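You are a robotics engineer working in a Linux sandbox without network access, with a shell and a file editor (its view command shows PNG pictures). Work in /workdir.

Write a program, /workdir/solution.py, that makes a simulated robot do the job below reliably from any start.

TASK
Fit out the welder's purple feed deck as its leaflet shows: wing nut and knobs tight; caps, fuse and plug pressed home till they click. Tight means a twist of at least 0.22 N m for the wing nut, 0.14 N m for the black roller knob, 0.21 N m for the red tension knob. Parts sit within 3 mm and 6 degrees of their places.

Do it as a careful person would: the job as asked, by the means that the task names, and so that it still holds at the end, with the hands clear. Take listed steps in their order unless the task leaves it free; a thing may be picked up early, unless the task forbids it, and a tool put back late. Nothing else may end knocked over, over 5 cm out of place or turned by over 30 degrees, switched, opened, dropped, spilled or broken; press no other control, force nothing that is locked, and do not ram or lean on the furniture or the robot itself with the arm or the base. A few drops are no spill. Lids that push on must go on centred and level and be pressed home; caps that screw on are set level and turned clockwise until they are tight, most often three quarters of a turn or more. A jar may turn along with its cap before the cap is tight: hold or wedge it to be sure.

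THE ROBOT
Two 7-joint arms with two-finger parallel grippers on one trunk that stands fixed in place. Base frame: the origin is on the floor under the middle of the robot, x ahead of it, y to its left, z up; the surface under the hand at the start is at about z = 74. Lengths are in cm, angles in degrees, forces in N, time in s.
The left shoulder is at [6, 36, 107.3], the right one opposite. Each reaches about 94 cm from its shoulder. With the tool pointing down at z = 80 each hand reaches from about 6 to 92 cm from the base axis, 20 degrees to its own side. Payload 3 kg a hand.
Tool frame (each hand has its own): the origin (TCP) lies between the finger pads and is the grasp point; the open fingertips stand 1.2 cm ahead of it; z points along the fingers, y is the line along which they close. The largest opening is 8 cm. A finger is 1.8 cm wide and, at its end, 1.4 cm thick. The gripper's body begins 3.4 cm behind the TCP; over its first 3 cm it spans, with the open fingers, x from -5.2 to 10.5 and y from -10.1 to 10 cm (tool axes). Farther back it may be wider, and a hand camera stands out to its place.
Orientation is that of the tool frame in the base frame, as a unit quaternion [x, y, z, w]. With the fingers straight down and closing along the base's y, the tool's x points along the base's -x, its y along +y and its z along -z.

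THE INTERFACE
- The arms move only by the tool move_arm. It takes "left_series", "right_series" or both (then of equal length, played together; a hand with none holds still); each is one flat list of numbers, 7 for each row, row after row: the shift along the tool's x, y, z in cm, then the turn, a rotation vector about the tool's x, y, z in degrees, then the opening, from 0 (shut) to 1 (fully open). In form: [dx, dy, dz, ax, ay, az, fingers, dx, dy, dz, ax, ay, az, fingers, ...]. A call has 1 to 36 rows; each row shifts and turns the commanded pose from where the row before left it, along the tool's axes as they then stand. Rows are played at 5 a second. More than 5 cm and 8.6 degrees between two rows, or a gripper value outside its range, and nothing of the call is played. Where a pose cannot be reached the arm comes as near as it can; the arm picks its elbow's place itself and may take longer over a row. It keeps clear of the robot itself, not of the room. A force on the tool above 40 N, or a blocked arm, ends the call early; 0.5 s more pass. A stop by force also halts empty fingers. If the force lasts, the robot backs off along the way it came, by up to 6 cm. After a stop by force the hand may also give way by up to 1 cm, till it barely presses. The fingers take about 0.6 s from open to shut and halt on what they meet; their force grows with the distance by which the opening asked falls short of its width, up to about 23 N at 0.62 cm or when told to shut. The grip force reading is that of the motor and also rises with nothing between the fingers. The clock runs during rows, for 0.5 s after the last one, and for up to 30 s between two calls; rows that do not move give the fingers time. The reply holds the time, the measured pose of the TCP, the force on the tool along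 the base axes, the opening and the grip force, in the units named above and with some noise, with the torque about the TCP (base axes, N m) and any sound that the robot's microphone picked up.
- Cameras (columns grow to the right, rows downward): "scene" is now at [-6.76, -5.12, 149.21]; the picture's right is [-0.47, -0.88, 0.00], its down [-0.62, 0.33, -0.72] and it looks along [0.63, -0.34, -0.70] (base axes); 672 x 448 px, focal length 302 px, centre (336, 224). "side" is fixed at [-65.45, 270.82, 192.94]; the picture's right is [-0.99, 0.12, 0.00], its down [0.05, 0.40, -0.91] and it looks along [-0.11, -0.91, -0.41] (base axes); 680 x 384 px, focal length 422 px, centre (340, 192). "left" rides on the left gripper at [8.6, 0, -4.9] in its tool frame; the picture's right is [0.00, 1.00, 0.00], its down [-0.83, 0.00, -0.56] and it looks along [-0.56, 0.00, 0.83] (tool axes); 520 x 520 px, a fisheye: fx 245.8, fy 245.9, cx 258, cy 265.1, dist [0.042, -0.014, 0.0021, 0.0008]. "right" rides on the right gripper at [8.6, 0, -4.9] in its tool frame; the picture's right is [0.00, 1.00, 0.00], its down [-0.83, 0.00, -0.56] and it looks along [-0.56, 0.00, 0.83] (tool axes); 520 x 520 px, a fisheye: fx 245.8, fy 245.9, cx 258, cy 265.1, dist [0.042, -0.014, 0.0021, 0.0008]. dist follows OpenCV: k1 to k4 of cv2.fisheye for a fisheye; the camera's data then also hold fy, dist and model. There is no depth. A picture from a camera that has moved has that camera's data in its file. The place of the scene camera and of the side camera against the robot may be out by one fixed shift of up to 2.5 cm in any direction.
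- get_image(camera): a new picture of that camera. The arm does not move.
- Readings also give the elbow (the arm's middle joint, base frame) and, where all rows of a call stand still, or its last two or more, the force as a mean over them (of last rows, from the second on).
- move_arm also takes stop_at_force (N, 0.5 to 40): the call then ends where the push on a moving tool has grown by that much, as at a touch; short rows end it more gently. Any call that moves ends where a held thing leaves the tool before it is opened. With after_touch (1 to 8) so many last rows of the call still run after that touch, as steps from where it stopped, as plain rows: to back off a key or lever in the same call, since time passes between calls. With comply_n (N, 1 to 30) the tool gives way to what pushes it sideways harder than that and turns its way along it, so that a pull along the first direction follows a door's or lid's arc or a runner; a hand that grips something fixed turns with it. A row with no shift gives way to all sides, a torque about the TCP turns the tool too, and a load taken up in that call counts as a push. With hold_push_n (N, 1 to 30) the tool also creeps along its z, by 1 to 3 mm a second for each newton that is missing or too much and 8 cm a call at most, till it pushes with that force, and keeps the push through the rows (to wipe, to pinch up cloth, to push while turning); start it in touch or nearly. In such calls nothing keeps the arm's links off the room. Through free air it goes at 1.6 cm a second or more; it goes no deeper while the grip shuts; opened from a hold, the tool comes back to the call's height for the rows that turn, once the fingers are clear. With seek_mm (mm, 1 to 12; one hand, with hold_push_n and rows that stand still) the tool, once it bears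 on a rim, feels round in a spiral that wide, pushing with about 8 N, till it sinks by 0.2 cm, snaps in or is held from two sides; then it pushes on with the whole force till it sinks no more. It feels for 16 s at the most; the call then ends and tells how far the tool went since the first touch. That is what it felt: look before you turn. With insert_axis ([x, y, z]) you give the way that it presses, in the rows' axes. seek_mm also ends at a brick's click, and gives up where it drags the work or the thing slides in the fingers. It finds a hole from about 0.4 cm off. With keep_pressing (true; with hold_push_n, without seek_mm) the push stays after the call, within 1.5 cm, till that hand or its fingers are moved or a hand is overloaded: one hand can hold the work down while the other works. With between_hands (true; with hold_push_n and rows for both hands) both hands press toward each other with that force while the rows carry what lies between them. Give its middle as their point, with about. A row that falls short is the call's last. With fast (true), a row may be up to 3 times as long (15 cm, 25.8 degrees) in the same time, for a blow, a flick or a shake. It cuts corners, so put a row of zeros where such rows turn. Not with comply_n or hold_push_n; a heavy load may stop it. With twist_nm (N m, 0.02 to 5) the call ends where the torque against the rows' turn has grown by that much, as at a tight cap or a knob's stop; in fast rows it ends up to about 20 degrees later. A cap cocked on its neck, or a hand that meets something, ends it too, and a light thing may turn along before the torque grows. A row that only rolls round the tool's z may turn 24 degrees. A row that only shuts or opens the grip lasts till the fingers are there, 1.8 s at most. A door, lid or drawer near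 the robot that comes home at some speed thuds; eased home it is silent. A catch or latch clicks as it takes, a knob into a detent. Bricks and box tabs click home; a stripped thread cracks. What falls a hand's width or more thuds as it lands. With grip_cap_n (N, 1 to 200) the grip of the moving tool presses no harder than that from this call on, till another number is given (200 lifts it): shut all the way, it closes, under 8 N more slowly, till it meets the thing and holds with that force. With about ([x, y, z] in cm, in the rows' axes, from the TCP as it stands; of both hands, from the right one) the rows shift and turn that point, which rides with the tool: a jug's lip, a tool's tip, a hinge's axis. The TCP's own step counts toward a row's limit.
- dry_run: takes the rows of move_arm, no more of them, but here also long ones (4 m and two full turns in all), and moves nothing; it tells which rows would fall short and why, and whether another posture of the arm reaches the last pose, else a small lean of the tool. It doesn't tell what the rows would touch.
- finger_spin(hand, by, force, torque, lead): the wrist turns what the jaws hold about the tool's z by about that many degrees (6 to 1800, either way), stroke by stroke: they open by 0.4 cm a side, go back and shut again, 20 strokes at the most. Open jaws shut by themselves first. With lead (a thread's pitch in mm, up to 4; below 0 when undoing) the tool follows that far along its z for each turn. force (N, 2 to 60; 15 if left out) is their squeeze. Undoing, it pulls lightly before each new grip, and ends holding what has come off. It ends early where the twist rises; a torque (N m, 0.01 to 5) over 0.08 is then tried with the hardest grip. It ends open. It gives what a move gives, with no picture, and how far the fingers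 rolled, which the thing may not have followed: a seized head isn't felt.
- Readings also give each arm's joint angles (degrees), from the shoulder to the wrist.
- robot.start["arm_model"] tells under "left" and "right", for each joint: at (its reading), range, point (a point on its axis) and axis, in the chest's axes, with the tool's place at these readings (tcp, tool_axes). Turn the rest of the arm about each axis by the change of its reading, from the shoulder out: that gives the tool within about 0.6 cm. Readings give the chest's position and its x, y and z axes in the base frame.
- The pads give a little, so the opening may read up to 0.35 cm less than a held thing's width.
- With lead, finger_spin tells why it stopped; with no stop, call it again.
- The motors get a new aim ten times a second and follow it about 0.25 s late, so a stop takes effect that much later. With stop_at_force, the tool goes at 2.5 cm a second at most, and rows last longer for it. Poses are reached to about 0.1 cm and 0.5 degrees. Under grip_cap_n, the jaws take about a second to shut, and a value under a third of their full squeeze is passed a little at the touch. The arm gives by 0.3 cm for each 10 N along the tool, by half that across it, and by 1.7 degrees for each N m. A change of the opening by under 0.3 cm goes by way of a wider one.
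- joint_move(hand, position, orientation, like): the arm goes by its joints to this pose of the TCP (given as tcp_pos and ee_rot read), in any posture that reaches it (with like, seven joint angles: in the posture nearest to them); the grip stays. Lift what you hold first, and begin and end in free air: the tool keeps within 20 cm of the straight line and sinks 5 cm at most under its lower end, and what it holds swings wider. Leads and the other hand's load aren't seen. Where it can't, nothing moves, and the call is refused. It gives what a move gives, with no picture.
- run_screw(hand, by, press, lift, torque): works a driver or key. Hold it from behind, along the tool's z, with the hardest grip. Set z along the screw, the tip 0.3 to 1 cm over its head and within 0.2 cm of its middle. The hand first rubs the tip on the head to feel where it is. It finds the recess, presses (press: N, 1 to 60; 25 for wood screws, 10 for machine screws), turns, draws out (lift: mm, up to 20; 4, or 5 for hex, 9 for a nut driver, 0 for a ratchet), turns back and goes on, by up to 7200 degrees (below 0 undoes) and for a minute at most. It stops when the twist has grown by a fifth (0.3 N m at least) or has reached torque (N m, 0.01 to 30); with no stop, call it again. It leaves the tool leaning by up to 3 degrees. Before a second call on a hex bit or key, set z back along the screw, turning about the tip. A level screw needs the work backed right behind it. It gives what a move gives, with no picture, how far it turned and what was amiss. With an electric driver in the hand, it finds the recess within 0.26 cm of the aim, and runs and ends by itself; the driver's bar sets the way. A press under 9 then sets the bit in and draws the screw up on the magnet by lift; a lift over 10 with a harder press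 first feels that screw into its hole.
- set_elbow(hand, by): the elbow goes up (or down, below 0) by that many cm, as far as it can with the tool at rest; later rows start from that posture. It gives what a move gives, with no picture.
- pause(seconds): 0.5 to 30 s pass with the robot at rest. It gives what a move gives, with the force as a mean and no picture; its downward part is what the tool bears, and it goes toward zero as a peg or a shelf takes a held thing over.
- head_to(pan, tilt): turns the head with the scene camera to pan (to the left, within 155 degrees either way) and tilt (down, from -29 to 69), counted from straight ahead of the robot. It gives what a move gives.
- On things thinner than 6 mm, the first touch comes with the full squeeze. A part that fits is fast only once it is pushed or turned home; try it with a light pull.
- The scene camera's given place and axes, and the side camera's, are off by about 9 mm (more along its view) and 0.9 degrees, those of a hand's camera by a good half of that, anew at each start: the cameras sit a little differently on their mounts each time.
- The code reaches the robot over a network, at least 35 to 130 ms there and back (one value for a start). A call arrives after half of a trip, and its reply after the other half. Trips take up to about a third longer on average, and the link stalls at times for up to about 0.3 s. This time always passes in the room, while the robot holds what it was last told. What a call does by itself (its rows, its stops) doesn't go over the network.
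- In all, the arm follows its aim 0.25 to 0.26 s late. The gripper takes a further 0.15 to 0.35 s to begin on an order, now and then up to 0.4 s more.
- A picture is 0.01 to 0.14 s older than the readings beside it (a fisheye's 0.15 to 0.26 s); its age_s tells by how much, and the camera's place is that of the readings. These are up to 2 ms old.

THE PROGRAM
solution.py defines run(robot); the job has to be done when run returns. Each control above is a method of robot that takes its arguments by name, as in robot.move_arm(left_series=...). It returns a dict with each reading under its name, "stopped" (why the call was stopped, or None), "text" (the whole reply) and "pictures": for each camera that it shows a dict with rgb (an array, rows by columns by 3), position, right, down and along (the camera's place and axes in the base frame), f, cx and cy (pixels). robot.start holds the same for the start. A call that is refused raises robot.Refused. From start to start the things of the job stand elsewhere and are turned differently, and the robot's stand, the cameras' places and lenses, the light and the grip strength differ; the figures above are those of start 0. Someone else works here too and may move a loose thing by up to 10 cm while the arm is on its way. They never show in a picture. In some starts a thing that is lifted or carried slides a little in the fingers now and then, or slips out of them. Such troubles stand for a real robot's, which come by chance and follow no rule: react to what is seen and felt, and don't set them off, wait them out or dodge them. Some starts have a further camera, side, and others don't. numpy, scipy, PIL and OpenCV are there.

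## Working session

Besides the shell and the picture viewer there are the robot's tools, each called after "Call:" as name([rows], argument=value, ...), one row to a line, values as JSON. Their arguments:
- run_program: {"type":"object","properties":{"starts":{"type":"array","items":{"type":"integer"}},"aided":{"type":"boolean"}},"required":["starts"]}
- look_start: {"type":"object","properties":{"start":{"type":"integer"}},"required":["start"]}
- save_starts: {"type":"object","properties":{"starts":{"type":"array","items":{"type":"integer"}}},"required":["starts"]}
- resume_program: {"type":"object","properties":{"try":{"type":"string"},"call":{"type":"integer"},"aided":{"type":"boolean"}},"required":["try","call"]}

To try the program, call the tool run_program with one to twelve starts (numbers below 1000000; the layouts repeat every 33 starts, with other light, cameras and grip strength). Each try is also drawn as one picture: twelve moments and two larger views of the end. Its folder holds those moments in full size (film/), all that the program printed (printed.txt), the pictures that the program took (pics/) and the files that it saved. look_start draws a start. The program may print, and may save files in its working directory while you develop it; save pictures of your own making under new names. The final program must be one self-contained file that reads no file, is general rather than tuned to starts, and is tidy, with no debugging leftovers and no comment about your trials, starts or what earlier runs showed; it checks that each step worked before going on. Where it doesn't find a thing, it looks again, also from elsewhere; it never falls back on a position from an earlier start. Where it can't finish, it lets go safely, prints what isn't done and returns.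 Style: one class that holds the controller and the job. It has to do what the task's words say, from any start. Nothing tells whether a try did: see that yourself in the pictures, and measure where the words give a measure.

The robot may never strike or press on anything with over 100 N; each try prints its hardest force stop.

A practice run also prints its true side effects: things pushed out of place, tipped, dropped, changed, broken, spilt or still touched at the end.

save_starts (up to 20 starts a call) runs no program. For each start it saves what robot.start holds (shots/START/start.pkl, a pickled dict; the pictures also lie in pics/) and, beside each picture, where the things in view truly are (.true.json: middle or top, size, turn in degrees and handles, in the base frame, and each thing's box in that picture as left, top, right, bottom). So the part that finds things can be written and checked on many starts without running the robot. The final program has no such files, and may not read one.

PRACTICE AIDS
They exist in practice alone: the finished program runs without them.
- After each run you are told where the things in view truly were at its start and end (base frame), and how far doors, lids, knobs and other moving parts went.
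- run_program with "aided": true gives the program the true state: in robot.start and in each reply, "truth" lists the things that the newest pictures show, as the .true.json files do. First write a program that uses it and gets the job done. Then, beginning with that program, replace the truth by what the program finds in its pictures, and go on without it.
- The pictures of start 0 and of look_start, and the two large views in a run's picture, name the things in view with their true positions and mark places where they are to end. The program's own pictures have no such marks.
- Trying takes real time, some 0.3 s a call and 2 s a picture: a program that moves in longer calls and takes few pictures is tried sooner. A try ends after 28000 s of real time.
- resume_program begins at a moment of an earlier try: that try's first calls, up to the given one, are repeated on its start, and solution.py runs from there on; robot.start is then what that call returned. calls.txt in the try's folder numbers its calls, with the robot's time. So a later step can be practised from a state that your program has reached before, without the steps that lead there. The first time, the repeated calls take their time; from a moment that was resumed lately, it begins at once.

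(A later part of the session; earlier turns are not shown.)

```bash
cd /workdir && sed -n 560,1000p solution.py
```

```text
    nominal[:3, :3] = Rotation.from_matrix(np.array([picture[axis] for axis in ("right", "down", "along")]).T).as_matrix()
    lens = {"dist": picture["dist"], "focal": np.array([picture["f"], picture["fy"]]),
            "centre": np.array([picture["cx"], picture["cy"]])}
    rgb = np.ascontiguousarray(picture["rgb"])
    jaws = [tool @ turn(z=angle) @ shift(y=opening / 2) for angle in (0, 180)]
    return {"rgb": rgb, "soft": cv2.GaussianBlur(rgb.astype(np.float32), (0, 0), 0.6), "lens": lens,
            "nominal": nominal, "camera": nominal @ nudge(mount), "tool": tool,
            "covers": [(GRIPPER_SOLIDS, tool), *((FINGER_SOLIDS, jaw) for jaw in jaws)]}


def in_sight(view, points, covers=()):
    """Which points lie in the picture and behind neither the hand nor one of the covers (solids, pose)."""
    pixels = project(view["lens"], view["camera"], points)
    seen = ((pixels > 3) & (pixels < len(view["rgb"]) - 4)).all(1) & (np.hypot(*(pixels - view["lens"]["centre"]).T) < 267)
    for solids, pose in (*view["covers"], *covers):
        if seen.any():
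            seen[seen] = ~hidden(solids, pose, view["camera"][:3, 3], points[seen], margin=0.0)
    return seen


def drawn_edges(view, solids, pose, covers):
    """The points, in the thing's frame, of its edges that are in sight; their pixels and directions in the picture."""
    edges = visible_edges(solids, pose, view["camera"][:3, 3])
    edges = edges[in_sight(view, carry(pose, edges[:, :3]), covers)]
    pixels, ahead = (project(view["lens"], view["camera"], carry(pose, edges[:, :3] + step * edges[:, 3:])) for step in (0, 0.01))
    return edges[:, :3], pixels, unit(ahead - pixels)


def find_edges(view, pixels, along, reach):
    """For each pixel of a model's edge: the edge's normal, how far off the picture has it, and a weight."""
    normals = np.c_[along[:, 1], -along[:, 0]]
    step = 0.25 if reach < 5 else 0.5
    half = int(0.5 / step)
    offsets = np.arange(-reach - 1, reach + 1.01, step)
    line = pixels[:, None] + offsets[:, None] * normals[:, None]
    profile = sum(sample(view["soft"], line + k * along[:, None]) for k in (-1, 0, 1)) / 3
    slope = np.linalg.norm(profile[:, 2 * half:] - profile[:, :-2 * half], axis=2)
    offsets, inner = offsets[half:-half], slope[:, 1:-1]
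    merit = np.sqrt(inner) * np.exp(-0.5 * (offsets[1:-1] / (0.6 * reach)) ** 2) \
        * ((inner >= slope[:, :-2]) & (inner > slope[:, 2:]))
    best = merit.argmax(1) + 1
    before, peak, after = (slope[np.arange(len(best)), best + k] for k in (-1, 0, 1))
    found = offsets[best] + step * np.clip(0.5 * (before - after) / np.minimum(before - 2 * peak + after, -1e-6), -1, 1)
    return normals, found, np.minimum(peak / 20, 1) * ((merit.max(1) > 0) & (peak > 4))


def fit_edges(solids, pose, views, spread, reaches, covers=(), mount=None, axes=None):
    """Moves a thing till its edges lie on those of the pictures.

    spread tells how uncertain the pose is, along and about its own axes or those of the pose axes. With mount,
    the camera's seat on the hand is fitted too, in place. Returns the pose and the share of the edges that match.
    """
    axes = pose if axes is None else axes
    start, within, moved = pose, inverse(axes) @ pose, np.zeros(6)
    stiffness = 1 / np.square(np.r_[spread, [] if mount is None else [0.8] * 3 + [0.9] * 3] + 1e-6)
    steps = 1e-3 * np.eye(6)
    share = 0.0
    for reach in reaches:
        rates, misses, weights = [], [], []
        for view in views:
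            points, pixels, along = drawn_edges(view, solids, pose, covers)
            if len(points) < 3:
                continue
            normals, miss, weight = find_edges(view, pixels, along, reach)
            trials = [(view["camera"], carry(axes @ nudge(moved + step) @ within, points)) for step in steps]
            if mount is not None:
                trials += [(view["nominal"] @ nudge(mount + step), carry(pose, points)) for step in steps]
            rates.append(np.transpose([((project(view["lens"], *trial) - pixels) * normals).sum(1) / 1e-3
                                       for trial in trials]))
            misses.append(miss)
            weights.append(weight)
        if not rates:
            return start, 0.0
        rate, miss, weight = np.vstack(rates), np.concatenate(misses), np.concatenate(weights)
        so_far = moved if mount is None else np.r_[moved, mount]
        change = np.zeros(len(so_far))
        for _ in range(6):
            trust = weight / (1 + ((miss - rate @ change) / (0.25 * reach)) ** 2) / max(1.0, reach / 1.5) ** 2
            change = np.linalg.solve(rate.T @ (rate * trust[:, None]) + np.diag(stiffness),
                                     rate.T @ (trust * miss) - stiffness * so_far)
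        moved += change[:6]
        pose = axes @ nudge(moved) @ within
        if mount is not None:
            mount += change[6:]
            for view in views:
                view["camera"] = view["nominal"] @ nudge(mount)
        share = np.mean((np.abs(miss - rate @ change) < 0.8) & (weight > 0))
    return pose, share


def ground_grid(pose, length, width, cell):
    """Points of a patch in the pose's x-y plane; rows run along x, columns along y."""
    xs, ys = (np.arange(-size / 2, size / 2 + 1e-6, cell) for size in (length, width))
    return carry(pose, np.stack([*np.meshgrid(xs, ys, indexing="ij"), np.zeros((len(xs), len(ys)))], -1))


def unwarp(view, points, covers=()):
    """The colours at an array of points, and which of them are in sight."""
    seen = in_sight(view, points.reshape(-1, 3), covers).reshape(points.shape[:-1])
    return sample(view["soft"], project(view["lens"], view["camera"], points)), seen


def spot_deck(view):
    """The pose of the deck, by its pale top, dark plates and purple sides; None if the picture does not show it."""
    cell, best = 0.5, (None, -1.0)
    patch = ground_grid(np.eye(4), 21, 33, cell)
    flat = patch.reshape(-1, 3)
    top, dark = (clearance(solids, shift(z=-height), flat).reshape(patch.shape[:2]) < 0
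                 for solids, height in ((DECK[:1], 2.0), (DECK[2:4], 4.6)))
    front = (patch[..., 0] < -8.3) & (np.abs(patch[..., 1]) < 14)
    pattern = np.dstack([np.where(dark, -1.0, np.where(top, 1.0, -0.3)), front * 2.0]).astype(np.float32)
    for yaw in range(-30, 31, 5):
        plane = shift(65, -20, TABLE + DECK_TOP + 0.4) @ turn(z=yaw)
        points = ground_grid(plane, 80, 110, cell)
        colours, seen = unwarp(view, points)
        logs = np.log(colours + 4)
        light = logs.mean(2)
        purple = np.minimum(logs[..., 0], logs[..., 2]) - logs[..., 1]
        image = np.dstack([light - np.median(light[seen]), 4 * np.clip(purple, 0, 0.4)]) * seen[..., None]
        scores = cv2.matchTemplate(image.astype(np.float32), pattern, cv2.TM_CCOEFF_NORMED)
        row, column = np.unravel_index(np.nan_to_num(scores).argmax(), scores.shape)
        if scores[row, column] > best[1]:
            middle = points[row + pattern.shape[0] // 2, column + pattern.shape[1] // 2]
            best = shift(*middle[:2], TABLE) @ turn(z=yaw), scores[row, column]
    deck, share = fit_edges(DECK, best[0], [view], [2, 2, 0.5, 0.5, 0.5, 5], (10, 6, 4, 3, 2, 2))
    return shift(*deck[:2, 3], TABLE) @ turn(z=yaw_of(deck)) if best[1] > 0.4 and share > 0.5 else None


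def log_colours(colours):
    """Brightness and two measures of hue that do not change with it."""
    logs = np.log(np.asarray(colours, np.float32) + 4)
    return np.stack([logs.mean(-1), logs[..., 0] - logs[..., 1], logs[..., 1] - logs[..., 2]], -1)


def balance(views, deck):
    """The hue of the deck's pale top and of the table round it, as this camera shows them."""
    hues = []
    for patch in (ground_grid(deck @ shift(0, 6, DECK_TOP), 14, 12, 1.0), ground_grid(deck @ shift(-17, -8), 14, 44, 1.0)):
        found = [unwarp(view, patch, [(DECK[4:6], deck)]) for view in views]
        hues.append(np.median(log_colours(np.vstack([colours[seen] for colours, seen in found])), 0)[1:])
    return hues


def brownness(view, points, covers=()):
    """How much the picture looks like the table at these points (1; grey is 0), NaN out of sight."""
    colours, seen = unwarp(view, points, covers)
    white, brown = view["balance"]
    share = (log_colours(colours)[..., 1:] - white) @ (brown - white) / np.sum((brown - white) ** 2)
    return np.where(seen, np.clip(share, 0, 1), np.nan)


def known_mean(values, axis, least=1):
    """Mean of the values that are not NaN; NaN where fewer than least are."""
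    count = np.sum(~np.isnan(values), axis)
    return np.where(count >= least, np.nansum(values, axis) / np.maximum(count, 1), np.nan)


def table_edge(views, start, breadth, covers=()):
    """How far along the x of the start pose the table ends; None if it is not seen to."""
    cell, length = 0.2, 40.0
    points = ground_grid(start @ shift(length / 2), length, breadth, cell)[:, ::5]
    brown = known_mean(np.array([brownness(view, points, covers) for view in views]), 0)
    profile = known_mean(brown, 1, least=4)
    reach = int(2.0 / cell)
    drop = known_mean(np.array([profile[reach - k:len(profile) - reach - k] - profile[reach + k:len(profile) - reach + k]
                                for k in range(1, reach + 1)]), 0, least=reach)
    if not (drop > 0.3).any():
        return None
    return (np.nanargmax(drop) + reach) * cell


def spot_leaflets(views, deck):
    """Poses of the leaflets behind the deck, by the outline that their pale sheets have against the table."""
    across = np.linspace(-20, 20, 21)
    board = LEAFLET[0]["frame"]
    inner = [[0.8, y, 0] for y in across] + [[x, y, 0] for x in (1.5, 3, 4.5, 6, 7.5) for y in (-20.2, 20.2)]
    outer = [[-1.2, y, 0] for y in across] + [[x, y, 0] for x in (0, 1, 2, 3, 4) for y in (-22.6, 22.6)]
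    points = np.vstack([carry(board, inner), outer])
    cell = 1.0
    places = ground_grid(deck @ shift(24, 30), 24, 120, cell)
    maps = {}
    best = np.full(places.shape[:2], -1.0), np.zeros(places.shape[:2])
    for height in set(np.round(points[:, 2])):
        field = ground_grid(deck @ shift(24, 30, height), 44, 170, 0.5)
        maps[height] = known_mean(np.array([brownness(view, field, [(DECK[1:3], deck)]) for view in views]), 0).astype(np.float32)
    local = carry(inverse(deck), places)
    for yaw in range(-14, 15, 2):
        offsets = carry(turn(z=yaw), points)
        brown = np.array([sample(maps[round(z)], np.stack([local[..., 1] + y + 55, local[..., 0] + x - 2], -1) * 2)
                          for x, y, z in offsets])
        contrast = np.nan_to_num(brown[len(inner):] - brown[:len(inner)], nan=0.25)
        score = (contrast[:len(across)].mean(0) + contrast[len(across):].mean(0)) / 2
        best = np.maximum(score, best[0]), np.where(score > best[0], yaw, best[1])
    found = []
    for _ in range(2):
        row, column = np.unravel_index(best[0].argmax(), best[0].shape)
        found.append((deck @ shift(*local[row, column]) @ turn(z=best[1][row, column]), best[0][row, column]))
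        best[0][:, max(0, column - 40):column + 40] = -1
    return found


# ---- Finding things: by the spots where the pictures differ from the plain surface that should be there. ----

CELL = 0.25
SURE, LIKELY = 0.7, 0.5


def make_chart(views, centre, length, width, floors, covers):
    """Lays the pictures out on the table and on the floors (solid, pose) that stand on it."""
    points = ground_grid(centre, length, width, CELL)
    surfaces = np.zeros(points.shape[:2], int)
    for number, (piece, pose) in enumerate(floors, 1):
        normals, offsets = piece["planes"]
        on = (carry(inverse(pose), points) @ normals[:-2].T < offsets[:-2]).all(-1)
        points[on, 2], surfaces[on] = pose[2, 3] + piece["high"], number
    layers = []
    for view in views:
        colours, seen = unwarp(view, points + 0.04 * UP, covers)
        toward = view["camera"][:3, 3] - points
        seen &= toward[..., 2] > 0.4 * np.linalg.norm(toward, axis=-1)
        logs = log_colours(colours)
        layers.append({"view": view, "odd": oddness(logs, seen, surfaces), "hue": logs[..., 1:] - view["balance"][0]})
    return {"points": points, "corner": centre @ shift(-length / 2, -width / 2), "layers": layers}


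def oddness(logs, seen, surfaces):
    """How unlike its surroundings on the same surface each spot is, from 0 to 1; NaN out of sight."""
    rest = np.zeros_like(logs)
    for surface in np.unique(surfaces[seen]):
        on = seen & (surfaces == surface)
        rest[on] = logs[on] - np.median(logs[on], 0)
    rest[..., 0] -= (cv2.medianBlur(np.clip(128 + 100 * rest[..., 0], 0, 255).astype(np.uint8), 41) - np.float32(128)) / 100
    light = np.maximum(rest[..., 0] / 0.5, -rest[..., 0] / 1.3)
    odd = np.sqrt(light ** 2 + (rest[..., 1] ** 2 + rest[..., 2] ** 2) / (0.17 + 3.5 * np.exp(-logs[..., 0])) ** 2)
    return np.where(seen, np.clip(1.6 * odd - 0.6, 0, 1), np.nan).astype(np.float32)


def likeness(hues, hue):
    return np.exp(-0.5 * np.sum((hues - hue) ** 2, -1) / (0.08 + 0.18 * np.linalg.norm(hue)) ** 2)


def chart_slice(chart, height, hue=None):
    """For each picture, how odd (and of that hue) it is at that height over each spot of the chart."""
    slices = []
    for layer in chart["layers"]:
        x, y, z = carry(inverse(chart["corner"]), layer["view"]["camera"][:3, 3])
        scale = z / max(z - height, 1.0)
        image = layer["odd"] if hue is None else layer["odd"] * likeness(layer["hue"], hue).astype(np.float32)
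        slices.append(cv2.warpAffine(image, np.array([[scale, 0, y / CELL * (1 - scale)], [0, scale, x / CELL * (1 - scale)]]),
                                     image.shape[::-1], flags=cv2.WARP_INVERSE_MAP, borderValue=np.nan))
    return np.array(slices)


def footprint(solids, pose):
    """A filter that tells how much more of something there is under the thing than round it."""
    half = int(max(np.abs(carry(pose, piece["corners"])[:, :2]).max() for piece in solids) / CELL) + 5
    inside = np.zeros((2 * half + 1, 2 * half + 1), np.uint8)
    for piece in solids:
        corners = np.round(16 * (carry(pose, piece["corners"])[:, 1::-1] / CELL + half)).astype(np.int32)
        cv2.fillConvexPoly(inside, cv2.convexHull(corners), 1, shift=4)
    away = ndimage.distance_transform_edt(inside == 0)
    around = (away > 1.5) & (away < 4.5)
    return (inside / inside.sum() - 0.6 * around / around.sum()).astype(np.float32)


def likely_places(chart, spec, rest, everywhere=False):
    """The spots where the part may lie in that resting pose: how likely each is, and the poses that it may have there."""
    seen = np.nan_to_num(known_mean(chart_slice(chart, carry(rest, spec["middle"])[2], spec["hue"]), 0))
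    period = spec["period"] if tilt_of(rest) % 179 < 1 else 360
    poses = [turn(z=yaw) @ rest for yaw in np.arange(0, period or 1, 10 if spec["radius"] > 4 else 15)]
    maps = np.array([cv2.filter2D(np.float32(seen), -1, footprint(spec["solids"], pose)) for pose in poses])
    best, places = maps.max(0), []
    peaks = (best == ndimage.maximum_filter(best, 9)) & (best > 0.1)
    peaks[4::6, 4::6] |= everywhere
    for row, column in np.argwhere(peaks):
        place, scores = shift(*chart["points"][row, column]) @ turn(z=yaw_of(chart["corner"])), maps[:, row, column]
        least = -1 if everywhere else 0.7 * scores.max()
        places.append((max(scores.max(), 0.0), [place @ pose for pose, score in zip(poses, scores) if score > least]))
    return places


def grain(view):
    """The strength and direction of the picture's edges, as products of its slopes."""
    if "grain" not in view:
        dx, dy = (cv2.Sobel(np.sqrt(view["soft"]), -1, *order, scale=0.125) for order in ((1, 0), (0, 1)))
        view["grain"] = cv2.GaussianBlur(np.dstack([(dx * dx).sum(2), (dx * dy).sum(2), (dy * dy).sum(2)]), (0, 0), 0.5)
    return view["grain"]


def edge_scores(solids, pose, offsets, views, covers, power=1.0):
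    """For each offset of the thing, how well its edges run along those of the pictures; 1 at best.
    A power under 1 also rewards their number."""
    total, count = np.zeros(len(offsets)), 10
    for view in views:
        _, pixels, along = drawn_edges(view, solids, pose, covers)
        if len(pixels):
            middle = carry(pose, solids[0]["middle"])
            moves = np.subtract(*(project(view["lens"], view["camera"], point) for point in (middle + offsets, middle)))
            xx, xy, yy = np.moveaxis(sample(grain(view), pixels + moves[:, None]), -1, 0)
            lengthwise = xx * along[:, 0] ** 2 + 2 * xy * along[:, 0] * along[:, 1] + yy * along[:, 1] ** 2
            lengthwise, across = np.sqrt(np.abs([lengthwise, xx + yy - lengthwise]))
            total += ((across - lengthwise) / (across + lengthwise + 0.3)).sum(1)
            count += len(pixels)
    return total / count ** power


def inner_points(piece, pose):
    arms = piece["corners"] - piece["middle"]
    return carry(pose, piece["middle"] + arms * np.maximum(1 - 0.23 / arms.max(0), 0))


def hue_share(spec, pose, views, covers):
    """How much of the part's place in the pictures has its hue."""
    found = [np.zeros(1)]
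    for view, index in itertools.product(views, spec["tinted"]):
        colours, seen = unwarp(view, inner_points(spec["solids"][index], pose), covers)
        found.append(likeness(log_colours(colours[seen])[:, 1:] - view["balance"][0], spec["hue"]))
    return np.concatenate(found).mean()


def agreement(spec, pose, views, covers):
    """Less than 1 if one of the pictures does not bear out that a thing has this pose, or if they show little of it."""
    points = np.vstack([inner_points(piece, pose) for piece in spec["solids"]])
    worst = min((edge_scores(spec["solids"], pose, np.zeros((1, 3)), [view], covers)[0] for view in views), default=0.0)
    shown = max((in_sight(view, points, covers).mean() for view in views), default=0.0)
    return np.prod(np.clip([0.3 + 4 * worst, shown / 0.7], 0, 1))


def nearest_views(views, point, covers, count=5):
    return sorted((view for view in views if in_sight(view, point[None], covers)[0]),
                  key=lambda view: np.linalg.norm(view["camera"][:3, 3] - point))[:count]


def locate(solids, poses, reach, views, covers):
    """The pose, within reach of one of those given, in which a resting thing fits the pictures best;
    and the share of its edges that match."""
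    turns = len(poses) > 1
    for reach in (reach, 0.2):
        offsets = ground_grid(np.eye(4), 2 * reach, 2 * reach, min(0.2, reach / 2)).reshape(-1, 3)
        scores = np.array([edge_scores(solids, pose, offsets, views, covers, power=0.6) for pose in poses])
        index, place = np.unravel_index(scores.argmax(), scores.shape)
        pose = shift(*offsets[place]) @ poses[index]
        middle = carry(pose, solids[0]["middle"])
        poses = [turn_at(middle, z=yaw) @ pose for yaw in ((-5, 0, 5) if turns else (0,))]
    return fit_edges(solids, pose, views, [0.3, 0.3, 0, 0, 0, 8 * turns], (4, 3, 2, 1.5), covers, axes=shift(*middle))


def locate_leaning(spec, pose, views, covers):
    """The same for a part that may lean on something, about where it would rest at the pose."""
    middle, floor = carry(pose, spec["middle"]), carry(pose, spec["corners"])[:, 2].min()
    offsets = np.array(list(itertools.product(np.arange(-0.9, 1, 0.3), np.arange(-0.9, 1, 0.3), (-0.6, -0.3, 0, 0.3, 0.6))))
    starts = []
    for tip in itertools.chain(circle(12)[::4], circle(26)[::2], circle(42)[::2]):
        start = turn_at(middle, *tip) @ pose
        start = shift(z=floor - carry(start, spec["corners"])[:, 2].min()) @ start
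        scores = edge_scores(spec["solids"], start, offsets, views, covers)
        starts.append((scores.max(), shift(*offsets[scores.argmax()]) @ start))
    fits = [fit_edges(spec["solids"], start, views, [0.3, 0.3, 0.3, 8, 8, 8], (8, 5, 3, 2, 1.5), covers,
                      axes=shift(*carry(start, spec["middle"]))) for _, start in sorted(starts, key=lambda start: -start[0])[:3]]
    return max(fits, key=lambda fit: fit[1])


def hue_view(view, hue, blur):
    """A view that shows only what has the hue, with the grain of its outlines spread by blur pixels."""
    mask = 100 * likeness(log_colours(view["soft"])[..., 1:] - view["balance"][0], hue).astype(np.float32)[..., None] ** 2
    return dict(view, soft=np.tile(mask, 3), grain=cv2.GaussianBlur(grain({"soft": np.tile(mask, 3)}), (0, 0), blur))


def locate_spool(middle, views, covers):
    """The same for the spool, which may lie, lean or stand anyhow near a point; it goes by its blue rims first."""
    spec = PARTS["spool"]
    blues = [hue_view(view, spec["hue"], 3.0) for view in views]
    offsets = np.array(list(itertools.product(*[np.arange(-3, 3.1, 0.75)] * 3)))
    starts = []
    for tilt in range(0, 91, 18):
        for yaw in np.linspace(0, 180 if tilt == 90 else 360, 1 + tilt // (9 if tilt == 90 else 4), endpoint=False):
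            start = shift(*middle) @ turn(z=yaw) @ turn(y=tilt) @ shift(*-spec["middle"])
            scores = edge_scores(spec["solids"], start, offsets, blues, covers, power=0.6)
            starts.append((scores.max(), shift(*offsets[scores.argmax()]) @ start))

    def fitted(start, pictures, reaches):
        return fit_edges(spec["solids"], start, pictures, [1, 1, 1, 10, 10, 0], reaches, covers, axes=start @ shift(*spec["middle"]))

    rough = [fitted(start, blues, (14, 10, 7, 5, 3))[0] for _, start in sorted(starts, key=lambda start: -start[0])[:4]]
    best = max((fitted(start, views, (3, 2, 1.5)) for start in rough), key=lambda fit: fit[1])
    pose, tilt = best[0], tilt_of(best[0])
    level = turn_at(carry(pose, spec["middle"]), *unit(np.cross(UP, pose[:3, 2])) * -wrap(tilt, 90)) @ pose
    level = locate(spec["solids"], [turn_at(carry(pose, spec["middle"]), z=yaw) @ level for yaw in (-5, 0, 5)], 0.6, views, covers)[0]
    return max(best, fitted(level, views, (3, 2, 1.5)), key=lambda fit: fit[1])


def clutter(chart, known):
    """Yields blocks, in the frame of the chart's corner, round whatever stands on it apart from the known things
    (solids, pose). Small things are taken to be as tall as the parts, large ones as the deck."""
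    odd = np.nan_to_num(known_mean(np.array([layer["odd"] for layer in chart["layers"]]), 0, least=2))
    under = np.zeros(odd.shape, np.uint8)
    for solids, pose in known:
        for piece in solids:
            corners = carry(inverse(chart["corner"]) @ pose, piece["corners"])[:, 1::-1]
            cv2.fillConvexPoly(under, cv2.convexHull(np.round(corners / CELL).astype(np.int32)), 1)
    free = ndimage.distance_transform_edt(under == 0) * CELL > 1.0
    labels, _ = ndimage.label(ndimage.binary_opening(ndimage.binary_closing(odd > 0.35, iterations=2) & free, iterations=2))
    for label in range(1, labels.max() + 1):
        cells = np.argwhere(labels == label)
        if len(cells) * CELL ** 2 > 30:
            tiles = cells // int(10 / CELL) @ [100, 1]
            pieces, height = [cells[tiles == tile] for tile in np.unique(tiles)], 6.0
        else:
            pieces, height = [cells[odd[tuple(cells.T)] > 0.75]], 3.6
        for piece in pieces:
            if len(piece) > 12:
                (x, y), (length, width), angle = cv2.minAreaRect(np.float32(piece * CELL))
                yield solid(rectangle(length + CELL, width + CELL), 0, height, frame=shift(x, y) @ turn(z=angle), drawn="")


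class Trouble(Exception):
    """A step did not work as planned."""


class Failure(Exception):
    """The job cannot go on."""


class FeedDeckFitter:
    """Controls the two arms and fits out the feed deck."""

    def __init__(self, robot):
        self.robot = robot
        self.state = robot.start
        chest = shift(*self.state["chest position"])
        chest[:3, :3] = Rotation.from_matrix(np.transpose(self.state["chest axes"])).as_matrix()
        self.chain = {hand: read_chain(self.state["arm_model"][hand], chest, SIDE[hand]) for hand in HANDS}
        self.offset = {hand: np.zeros(3) for hand in HANDS}
        self.aim = {hand: self.pose(hand) for hand in HANDS}
        self.opening = dict.fromkeys(HANDS, FULL_OPENING)
        self.mount = {hand: np.zeros(6) for hand in HANDS}
        self.held = dict.fromkeys(HANDS)
        self.things = {}
        self.last_seen = {}
        self.laid = {}
        self.mounted = []
```

```bash
cd /workdir && sed -n 1000,1460p solution.py
```

```text
        self.mounted = []
        self.spurned = []
        self.heard = []
        self.bumps = 0
        self.balance = dict.fromkeys(HANDS)
        self.parked = set()
        self.resting = {}
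        for hand in HANDS:
            self.note_rest(hand)

    # ---- Readings and calls ----

    def pose(self, hand):
        pose = shift(*self.state[hand + "_tcp_pos"] + self.offset[hand])
        pose[:3, :3] = Rotation.from_quat(self.state[hand + "_ee_rot"]).as_matrix()
        return pose

    def joints(self, hand):
        return np.array(self.state[hand + "_joint angles"], float)

    def width(self, hand):
        return self.state[hand + "_width"]

    def force(self, hand):
        return np.array(self.state.get(hand + "_mean force", self.state[hand + "_contact_force"]), float)

    def call(self, hand, control, /, **arguments):
        """Uses a control that leaves the hand's aim where the hand ends. Returns why it stopped."""
        self.state = getattr(self.robot, control)(**arguments)
        self.aim[hand] = self.pose(hand)
        self.heard += re.findall("heard: .*(?:snap|click)", self.state["text"])
        held = self.held[hand]
        if held is not None and (self.width(hand) < 0.4 * held["width"] or "left the tool" in (self.state["stopped"] or "")):
            self.last_seen[held["name"]] = carry(self.held_pose(hand), PARTS[held["name"]]["middle"])
            self.held[hand] = None
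            self.set_fingers(hand, held["width"] + 0.6)
            raise Trouble(f"the {held['name']} slipped out of the fingers")
        return self.state["stopped"]

    def play(self, hand, poses, rest=0, **options):
        """Leads the hand's aim through the poses, a row for each. Returns why it stopped."""
        poses = list(poses)
        poses += [poses[-1] if poses else self.aim[hand]] * rest
        for first in range(0, len(poses), 36):
            aim, series = self.aim[hand], []
            for pose in poses[first:first + 36]:
                row = inverse(aim) @ pose
                series += [*row[:3, 3], *rotation_vector(row), self.opening[hand] / FULL_OPENING]
                aim = pose
            stopped = self.call(hand, "move_arm", **{hand + "_series": [round(float(v), 5) for v in series]}, **options)
            if stopped:
                return stopped
            distance, angle = gap(aim, self.aim[hand])
            if distance > 1.5 or angle > 8:
                return ASTRAY
            if "hold_push_n" not in options:
                self.aim[hand] = aim
        return None

    def slide(self, hand, goal, step=2.0, rest=0, **options):
        return self.play(hand, way_poses(self.aim[hand], goal, step=step), rest, **options)

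    def move_by(self, hand, offset, step=1.0, rest=0, **options):
        start, along = self.aim[hand], unit(offset)
        stopped = self.slide(hand, shift(*offset) @ start, step, rest, **options)
        if "row's line" in (stopped or ""):
            self.aim[hand] = shift(*along * (along @ (self.pose(hand) - start)[:3, 3])) @ start
        return stopped

    def feel(self, hand, way, force):
        """Moves slowly along the way till the hand meets something. Returns whether it did."""
        return bool(self.move_by(hand, way, step=0.13, stop_at_force=force))

    def set_fingers(self, hand, opening, **options):
        self.opening[hand] = float(np.clip(opening, 0, FULL_OPENING))
        return self.play(hand, [], rest=3, **options)

    def settle(self, hand, goal, within=0.04):
        """Works off the play in the joints till the measured pose is the goal."""
        for _ in range(8):
            error = goal @ inverse(self.pose(hand))
            offset, twist = goal[:3, 3] - self.pose(hand)[:3, 3], rotation_vector(error)
            if np.linalg.norm(offset * [1, 1, 0.4]) < within and np.linalg.norm(twist) < 0.6:
                break
            aim = shift(*(self.aim[hand][:3, 3] + 0.7 * offset)) @ turn(*0.6 * twist) \
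                @ shift(*-self.aim[hand][:3, 3]) @ self.aim[hand]
            if self.slide(hand, aim, stop_at_force=10):
                break

    # ---- Keeping clear of things ----

    def add_thing(self, name, solids, pose):
        corners = carry(pose, np.vstack([piece["corners"] for piece in solids]))
        self.things[name] = {"solids": solids, "pose": pose, "low": corners.min(0), "high": corners.max(0)}

    def slack(self, points, ignore=()):
        """Least room that the points (x, y, z, radius) have, up to 3 cm."""
        least = 3.0
        centres, radii = points[:, :3], points[:, 3]
        low, high = centres - radii[:, None] - least, centres + radii[:, None] + least
        lowest, highest = low.min(0), high.max(0)
        for name, thing in self.things.items():
            if name in ignore or (thing["low"] > highest).any() or (thing["high"] < lowest).any():
                continue
            near = ((low < thing["high"]) & (high > thing["low"])).all(1)
            if near.any():
                least = min(least, (clearance(thing["solids"], thing["pose"], centres[near]) - radii[near]).min())
        return least

    def hand_slack(self, pose, opening, ignore=(), load=None):
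        points = hand_points(opening)
        if load is not None:
            points = np.vstack([points, load])
        return self.slack(placed(pose, points), ignore)

    def arm_slack(self, hand, joints, pose):
        """Room between this arm and the things, and between it and the other arm at its rest."""
        arm = arm_points(self.chain[hand], joints)
        mine, theirs = np.vstack([arm, placed(pose, HAND_BALLS)]), self.resting[OTHER[hand]]
        apart = np.linalg.norm(mine[:, None, :3] - theirs[:, :3], axis=2) - mine[:, 3:] - theirs[:, 3]
        return min(self.slack(arm), apart.min() - 2.0)

    def note_rest(self, hand):
        self.resting[hand] = np.vstack([arm_points(self.chain[hand], self.joints(hand)), placed(self.pose(hand), HAND_BALLS)])

    def trace(self, hand, joints, poses, margin=0.0):
        """The postures of an arm that is led through the poses, up to where it would fail, be strained more or lose its margin."""
        postures = [joints]
        for pose in poses:
            joints = solve_joints(self.chain[hand], joints, pose)
            if joints is None or np.abs(joints - postures[-1]).max() > 25 or strain(joints) > strain(postures[0]) + 4:
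                break
            slack = self.arm_slack(hand, joints, pose)
            if slack < margin:
                break
            postures.append(joints)
            margin = max(margin, min(slack - 0.3, 0.0))
        return postures

    def can_follow(self, hand, joints, poses):
        return len(self.trace(hand, joints, poses)) > len(poses)

    def postures(self, hand, pose):
        """Yields postures that reach the pose and keep clear, the plainest first."""
        chain, side = self.chain[hand], SIDE[hand]
        if too_far(chain, pose):
            return
        bearing = bearing_of(chain, pose)
        roll = wrap(side * (split_turn(pose)[1] - bearing) + 45) - 45
        far = np.hypot(*wrist_reach(chain, pose)[:2])
        joints = np.array([-side * bearing, far - 40, 0, 215 - 1.7 * far, 0, 55, roll])
        cramped = []
        for swivel in (0, 20, 40, 60, -20, -40):
            found = solve_joints(chain, joints, pose, -side * swivel, rounds=30)
            slack = -1 if found is None or strain(found) else self.arm_slack(hand, found, pose)
            if slack >= ARM_MARGIN:
                yield found
            elif slack >= 0:
                cramped.append(found)
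        yield from cramped

    def can_repose(self, hand, start, end):
        """Whether the arm can go from one posture to another by its joints, with the tool staying near the straight way."""
        first, last = (forward(self.chain[hand], joints)[3] for joints in (start, end))
        a, b, least = first[:3, 3], last[:3, 3], min(-0.5, self.arm_slack(hand, start, first))
        for share in np.linspace(0.07, 0.93, 5 + int(np.abs(end - start).max() / 15 + np.linalg.norm(b - a) / 3)):
            between = start + share * (end - start)
            tool = forward(self.chain[hand], between)[3]
            if tool[2, 3] < min(a[2], b[2]) - 4 or np.linalg.norm(tool[:3, 3] - a - share * (b - a)) > 17 \
                    or self.arm_slack(hand, between, tool) < least or self.room(hand, tool) < 1.2:
                return False
        return True

    def reposing(self, hand, start, end, splits=2):
        """The postures through which such a move leads, split up if need be; empty if there is no way."""
        if self.can_repose(hand, start, end):
            return [end]
        chain = self.chain[hand]
        halfway = blend(forward(chain, start)[3], forward(chain, end)[3], 0.5)
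        between = solve_joints(chain, (start + end) / 2, halfway, rounds=20) if splits else None
        if between is None or strain(between) > max(strain(start), 10) or self.arm_slack(hand, between, halfway) < 0:
            return []
        first = self.reposing(hand, start, between, splits - 1)
        second = first and self.reposing(hand, between, end, splits - 1)
        return second and first + second

    def room(self, hand, pose):
        """Room of the hand as it is now, with what it holds, at this pose."""
        return self.hand_slack(pose, self.width(hand), load=self.load(hand))

    def ways(self, hand, start, goal):
        """Yields the corners before and after the leg on which the hand turns, the shortest way first.
        With each bump into something the low ways are given up."""
        def raised(pose, height):
            return shift(z=max(0.0, TABLE + height - pose[2, 3])) @ pose

        def at_ease(pose):
            chain, bearing = self.chain[hand], bearing_of(self.chain[hand], pose)
            inward = np.clip(bearing, *sorted((-8 * SIDE[hand], -50 * SIDE[hand])))
            place = carry(shift(*chain["points"][0][:2], TABLE) @ turn(z=inward), [48, 0, 25])
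            return tool_pose(place, split_turn(pose)[1] + inward - bearing)

        if not self.bumps:
            yield [start], [goal]
        for height in (9, 13, 18, 24)[self.bumps:]:
            if self.bumps or TABLE + height > min(start[2, 3], goal[2, 3]):
                yield [start, raised(start, height)], [raised(goal, height), goal]
        for height in (0, 13, 20):
            yield [start, raised(start, height), at_ease(start)], [at_ease(goal), raised(goal, height), goal]

    def plans(self, hand, goal, then):
        """Yields plans that lead to the goal in a posture from which the arm can go on through the poses of then:
        the rows before the moves by the joints, the postures to which those lead, and the poses from there on."""
        def rows(corners, laps=0):
            legs = [way_poses(a, b, laps) for a, b in zip(corners, corners[1:]) if laps or max(gap(a, b)) > 0.01]
            return [pose for leg in legs for pose in leg + leg[-1:]]

        def free(poses):
            for a, b in zip(poses, poses[1:]):
                for pose in way_poses(a, b, step=1.5):
                    need = min(1.2, *(room + 0.15 * np.hypot(*(pose - end)[:2, 3]) - 0.1 for end, room in ends))
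                    if self.room(hand, pose) < need:
                        return False
            return True

        chain, start, now = self.chain[hand], self.aim[hand], self.joints(hand)
        ends = [(pose, self.room(hand, pose)) for pose in (start, goal)]
        finals = [joints for joints in self.postures(hand, goal) if self.can_follow(hand, joints, then)]
        if not finals or ends[1][1] < 0:
            return
        margin = min(self.arm_slack(hand, now, start), max(0.3, self.arm_slack(hand, finals[0], goal))) - 0.3
        leaps = []
        for margin in (min(margin, ARM_MARGIN), min(margin, 0.0)):
            drifting = []
            for before, after in self.ways(hand, start, goal):
                swing = SIDE[hand] * (finals[0][6] - now[6]) + bearing_of(chain, after[0]) - bearing_of(chain, before[-1])
                laps = round((swing - wrap(split_turn(after[0])[1] - split_turn(before[-1])[1])) / 360)
                poses = [start, *rows(before), *rows([before[-1], after[0]], laps), *rows(after)]
                if not free(poses):
                    continue
                corner, landing = len(rows(before)), len(poses) - 1 - len(rows(after))
                onward = self.trace(hand, now, poses[1:], margin)
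                direct = len(onward) == len(poses) and self.can_follow(hand, onward[-1], then)
                for final in finals[:3]:
                    drift = np.linalg.norm(forward(chain, final)[1][3] - forward(chain, onward[-1])[1][3])
                    if direct and drift < 9:
                        yield poses[1:], [], [goal]
                    elif direct and drift < 18:
                        drifting.append((poses[1:], [], [goal]))
                    wanted = dict(zip(range(len(poses))[::-1], self.trace(hand, final, poses[-2::-1], margin)))
                    shared = sorted((index for index in wanted if index < len(onward) and abs(wanted[index][1]) > 3),
                                    key=lambda index: abs(index - corner))
                    index = next((index for index in shared[::4] if self.can_repose(hand, onward[index], wanted[index])), None)
                    if index is not None:
                        yield poses[1:index + 1], [wanted[index]], poses[index:]
                        break
                    first, last = min(corner, len(onward) - 1), max(landing, min(wanted))
                    leaps.append((poses[1:first + 1], onward[first], wanted[last], poses[last:]))
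                    leaps += [(poses[1:index + 1], onward[index], wanted[index], poses[index:]) for index in shared[:1]]
            yield from drifting
        for first, joints, posture, second in leaps[::-1]:
            postures = self.reposing(hand, joints, posture)
            if postures:
                yield first, postures, second

    def has_failed(self, tool):
        """Whether the hand has met with trouble at about this pose."""
        return any(gap(tool, other)[0] < 0.6 and gap(tool, other)[1] < 14 for other in self.spurned)

    def go(self, hand, goal, then=()):
        """Takes the hand through free air to the goal. Returns False if there is no way."""
        self.park(OTHER[hand])
        return self.travel(hand, goal, then)

    def park(self, hand):
        """Takes the hand out of the other one's way."""
        if hand not in self.parked:
            if not any(self.travel(hand, tool_pose(place, yaw)) for place in PARKING[hand] for yaw in (0, -60 * SIDE[hand])):
                raise Trouble(f"the {hand} arm finds no way to its rest")
            self.parked.add(hand)
            self.note_rest(hand)

    def repose(self, hand, postures, landing):
        """Goes by the joints through the postures, the last of which has the tool at landing. Returns why it stopped."""
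        for posture in postures:
            pose = shift(*-self.offset[hand]) @ (landing if posture is postures[-1] else forward(self.chain[hand], posture)[3])
            try:
                stopped = self.call(hand, "joint_move", hand=hand, position=pose[:3, 3].tolist(), like=posture.tolist(),
                                    orientation=Rotation.from_matrix(pose[:3, :3]).as_quat().tolist())
            except self.robot.Refused:
                stopped = ASTRAY
            if stopped:
                return stopped
        return None

    def follow(self, hand, poses):
        """Plays a long way piece by piece, each only if it is safe from the posture that the arm has come to.
        Returns why it stopped."""
        for first in range(0, len(poses), 18):
            piece = poses[first:first + 18]
            if len(self.trace(hand, self.joints(hand), piece, margin=-9.0)) <= len(piece):
                return ASTRAY
            stopped = self.play(hand, piece)
            if stopped:
                return stopped
        return None

    def travel(self, hand, goal, then=()):
        unsound = []
        for _ in range(6):
            plans = (plan for plan in self.plans(hand, goal, then)
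                     if not any(np.abs(posture - other).max() < 10 for posture in plan[1][-1:] for other in unsound))
            first, postures, (landing, *second) = next(plans, (None, [], [None]))
            if first is None:
                break
            self.parked.discard(hand)
            stopped = self.follow(hand, first)
            if not stopped:
                unsound += postures[-1:]
                stopped = self.repose(hand, postures, landing) or self.follow(hand, second)
            if not stopped:
                return True
            if stopped != ASTRAY:
                self.bumps += 1
                self.spurned.append(goal)
                raise Trouble(f"the {hand} arm was stopped on its way ({stopped})")
        return False

    # ---- Looking ----

    def look(self, hand):
        self.play(hand, [], rest=1)
        picture = self.robot.get_image(camera=hand)["pictures"][hand]
        view = make_view(picture, self.pose(hand), self.width(hand), self.mount[hand], self.offset[hand])
        view["balance"] = self.balance[hand]
        return view

    def vague(self):
        """The things whose true shapes are not known."""
        return [name for name in self.things if name.startswith(("unseen", "clutter"))]

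    def covers(self, point, but=(), reach=25.0):
        """The things near a point, which may hide it."""
        but = (*but, "table", "side wall", "back wall", *self.vague())
        return [(thing["solids"], thing["pose"]) for name, thing in self.things.items()
                if name not in but and np.linalg.norm(np.clip(point, thing["low"], thing["high"]) - point) < reach]

    def look_at(self, hand, point, distance, steep=90.0, unlike=()):
        """A picture of a point, as nearly as may be that steep; None if the hand finds no place for one.
        It keeps away from the places of the pictures in unlike."""
        seen_at = CAMERA + distance * unit([-0.2, 0, 1])
        covers = [([piece for piece in solids if clearance([piece], pose, point[None])[0] > 0.3], pose)
                  for solids, pose in self.covers(point)]
        options = []
        for turned, lean in itertools.product(range(0, 360, 30), range(-48, 49, 12)):
            tool = facing(point, seen_at, turned, lean)
            eye = carry(tool, CAMERA)
            toward = unit(eye - point)
            cost = abs(np.degrees(np.arcsin(toward[2])) - steep) + abs(wrap(turned)) / 6 + sum(
                100 * max(0.0, 0.6 - np.linalg.norm(toward - unit(view["camera"][:3, 3] - point))) for view in unlike)
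            reach = np.linalg.norm(wrist_reach(self.chain[hand], tool))
            if 30 < reach < REACH:
                options.append((cost + 2 * max(0.0, abs(reach - 56) - 16), tool, eye))
        for _, tool, eye in sorted(options, key=lambda option: option[0])[:70]:
            if self.room(hand, tool) > 1.5 and not any(hidden(*cover, eye, point[None])[0] for cover in covers) \
                    and not self.has_failed(tool) and self.go(hand, tool):
                return self.look(hand)
        return None

    # ---- Getting to know the table ----

    def find_deck(self):
        """Places the deck roughly. Returns a first picture from each hand."""
        views = {hand: self.look(hand) for hand in HANDS}
        self.things.clear()
        self.add_thing("table", [solid(rectangle(110, 300), -5, 0, drawn="")], shift(75, 0, TABLE))
        self.add_thing("unseen", [solid(rectangle(110, 300), 0, 17, drawn="")], shift(75, 0, TABLE))
        for position in (None, (45, 15, 112), (55, 25, 108), (38, 30, 112)):
            if position is not None:
                for hand in HANDS:
                    if self.go(hand, tool_pose(np.multiply(position, [1, SIDE[hand], 1]))):
                        views[hand] = self.look(hand)
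            for view in views.values():
                deck = spot_deck(view)
                if deck is not None:
                    self.add_thing("deck", DECK, deck)
                    return views
        raise Trouble("the feed deck is not to be seen")

    def on_deck(self, *position):
        return self.things["deck"]["pose"] @ shift(*position)

    def map_room(self, views, margin):
        """Notes the leaflets behind the deck and the walls at the table's edges; with a margin, only roughly."""
        deck, leaflets = self.on_deck(), []
        for index, (pose, score) in enumerate(spot_leaflets(views, deck)):
            self.things.pop(f"leaflet {index}", None)
            if score > 0.45:
                if not margin:
                    pose = fit_edges(LEAFLET, pose, views, [1, 1, 0, 0, 0, 2], (6, 4, 3, 2), [(DECK, deck)])[0]
                self.add_thing(f"leaflet {index}", LEAFLET, pose @ shift(-margin))
                leaflets.append((LEAFLET, pose))
        walls = [("side wall", deck @ turn(z=-90) @ shift(20, -5), 50), ("back wall", deck @ shift(25, -30), 14)]
        for name, start, breadth in walls[:1 if margin else 2]:
            edge = table_edge(views, start, breadth, leaflets)
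            if edge is not None:
                self.add_thing(name, WALL, start @ shift(edge + 0.5 - margin))

    def calibrate(self, hand, views, shots):
        """Fits the camera's seat on the hand to pictures of the deck from all sides. The right hand's pictures
        place the deck; the left arm's readings are then shifted to agree with them."""
        deck, share = self.on_deck(), 0.0
        for shot in (None, *shots):
            if shot is not None:
                place, yaw, lean = shot
                tool = self.on_deck() @ tool_pose(place, yaw, lean)
                inward = unit((self.chain[hand]["points"][0] - tool[:3, 3]) * [1, 1, 0])
                if not any(self.go(hand, shift(*(back * inward + 0.4 * back * UP)) @ tool) for back in range(0, 21, 4)):
                    continue
                views.append(self.look(hand))
            reaches = (14, 10, 6, 4, 3, 2) if len(views) < 4 else (6, 4, 3, 2, 1.5)
            start, spread = (deck, [1.5, 1.5, 0.02, 0, 0, 2]) if hand == "right" else (self.on_deck(), [0.1, 0.1, 0.02, 0, 0, 0])
            deck, share = fit_edges(DECK, shift(*start[:2, 3], TABLE) @ turn(z=yaw_of(start)), views, spread, reaches,
                                    mount=self.mount[hand])
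            if hand == "right":
                self.add_thing("deck", DECK, deck)
        if share < 0.55 or len(views) < 4:
            raise Trouble(f"the {hand} camera's pictures do not fit the deck")
        correction = (self.on_deck() - deck)[:3, 3]
        self.offset[hand] = self.offset[hand] + correction
        self.aim[hand] = shift(*correction) @ self.aim[hand]
        for view in views:
            view["camera"] = shift(*correction) @ view["camera"]
        self.balance[hand] = balance(views, self.on_deck())
        for view in views:
            view["balance"] = self.balance[hand]

    def survey(self):
        """Calibrates both cameras and takes pictures of the whole work place."""
        first = self.find_deck()
        for view in first.values():
            view["balance"] = balance([view], self.on_deck())
        self.map_room(list(first.values()), margin=2.0)
        self.add_thing("unseen", [solid(rectangle(110, 300), 0, 10.6, drawn="")], shift(75, 0, TABLE))
        views = []
        for hand, shots, spots in (
                ("right", [((0, 0, 19), 0, 20), *(((-1, -6, 14), yaw, 0) for yaw in (-90, 0, 90, 180))],
                 [(-21, 0), (-20, -25), (2, -27), (23, -27), (15, -9), (15, 7)]),
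                ("left", [((0, 6, 19), yaw, 0) for yaw in (40, -45, -135, 140)] + [((0, 5, 18), -20, 30)],
                 [(-20, 24), (-4, 27), (15, 26)])):
            taken = [first[hand]]
            self.calibrate(hand, taken, shots)
            for spot in spots:
                taken.append(self.look_at(hand, self.on_deck(*spot, 0.5)[:3, 3], 23))
            views += [view for view in taken if view is not None]
        self.map_room(views, margin=0.0)
        return views

    # ---- Finding the parts ----

    def chart(self, views, centre, length, width):
```

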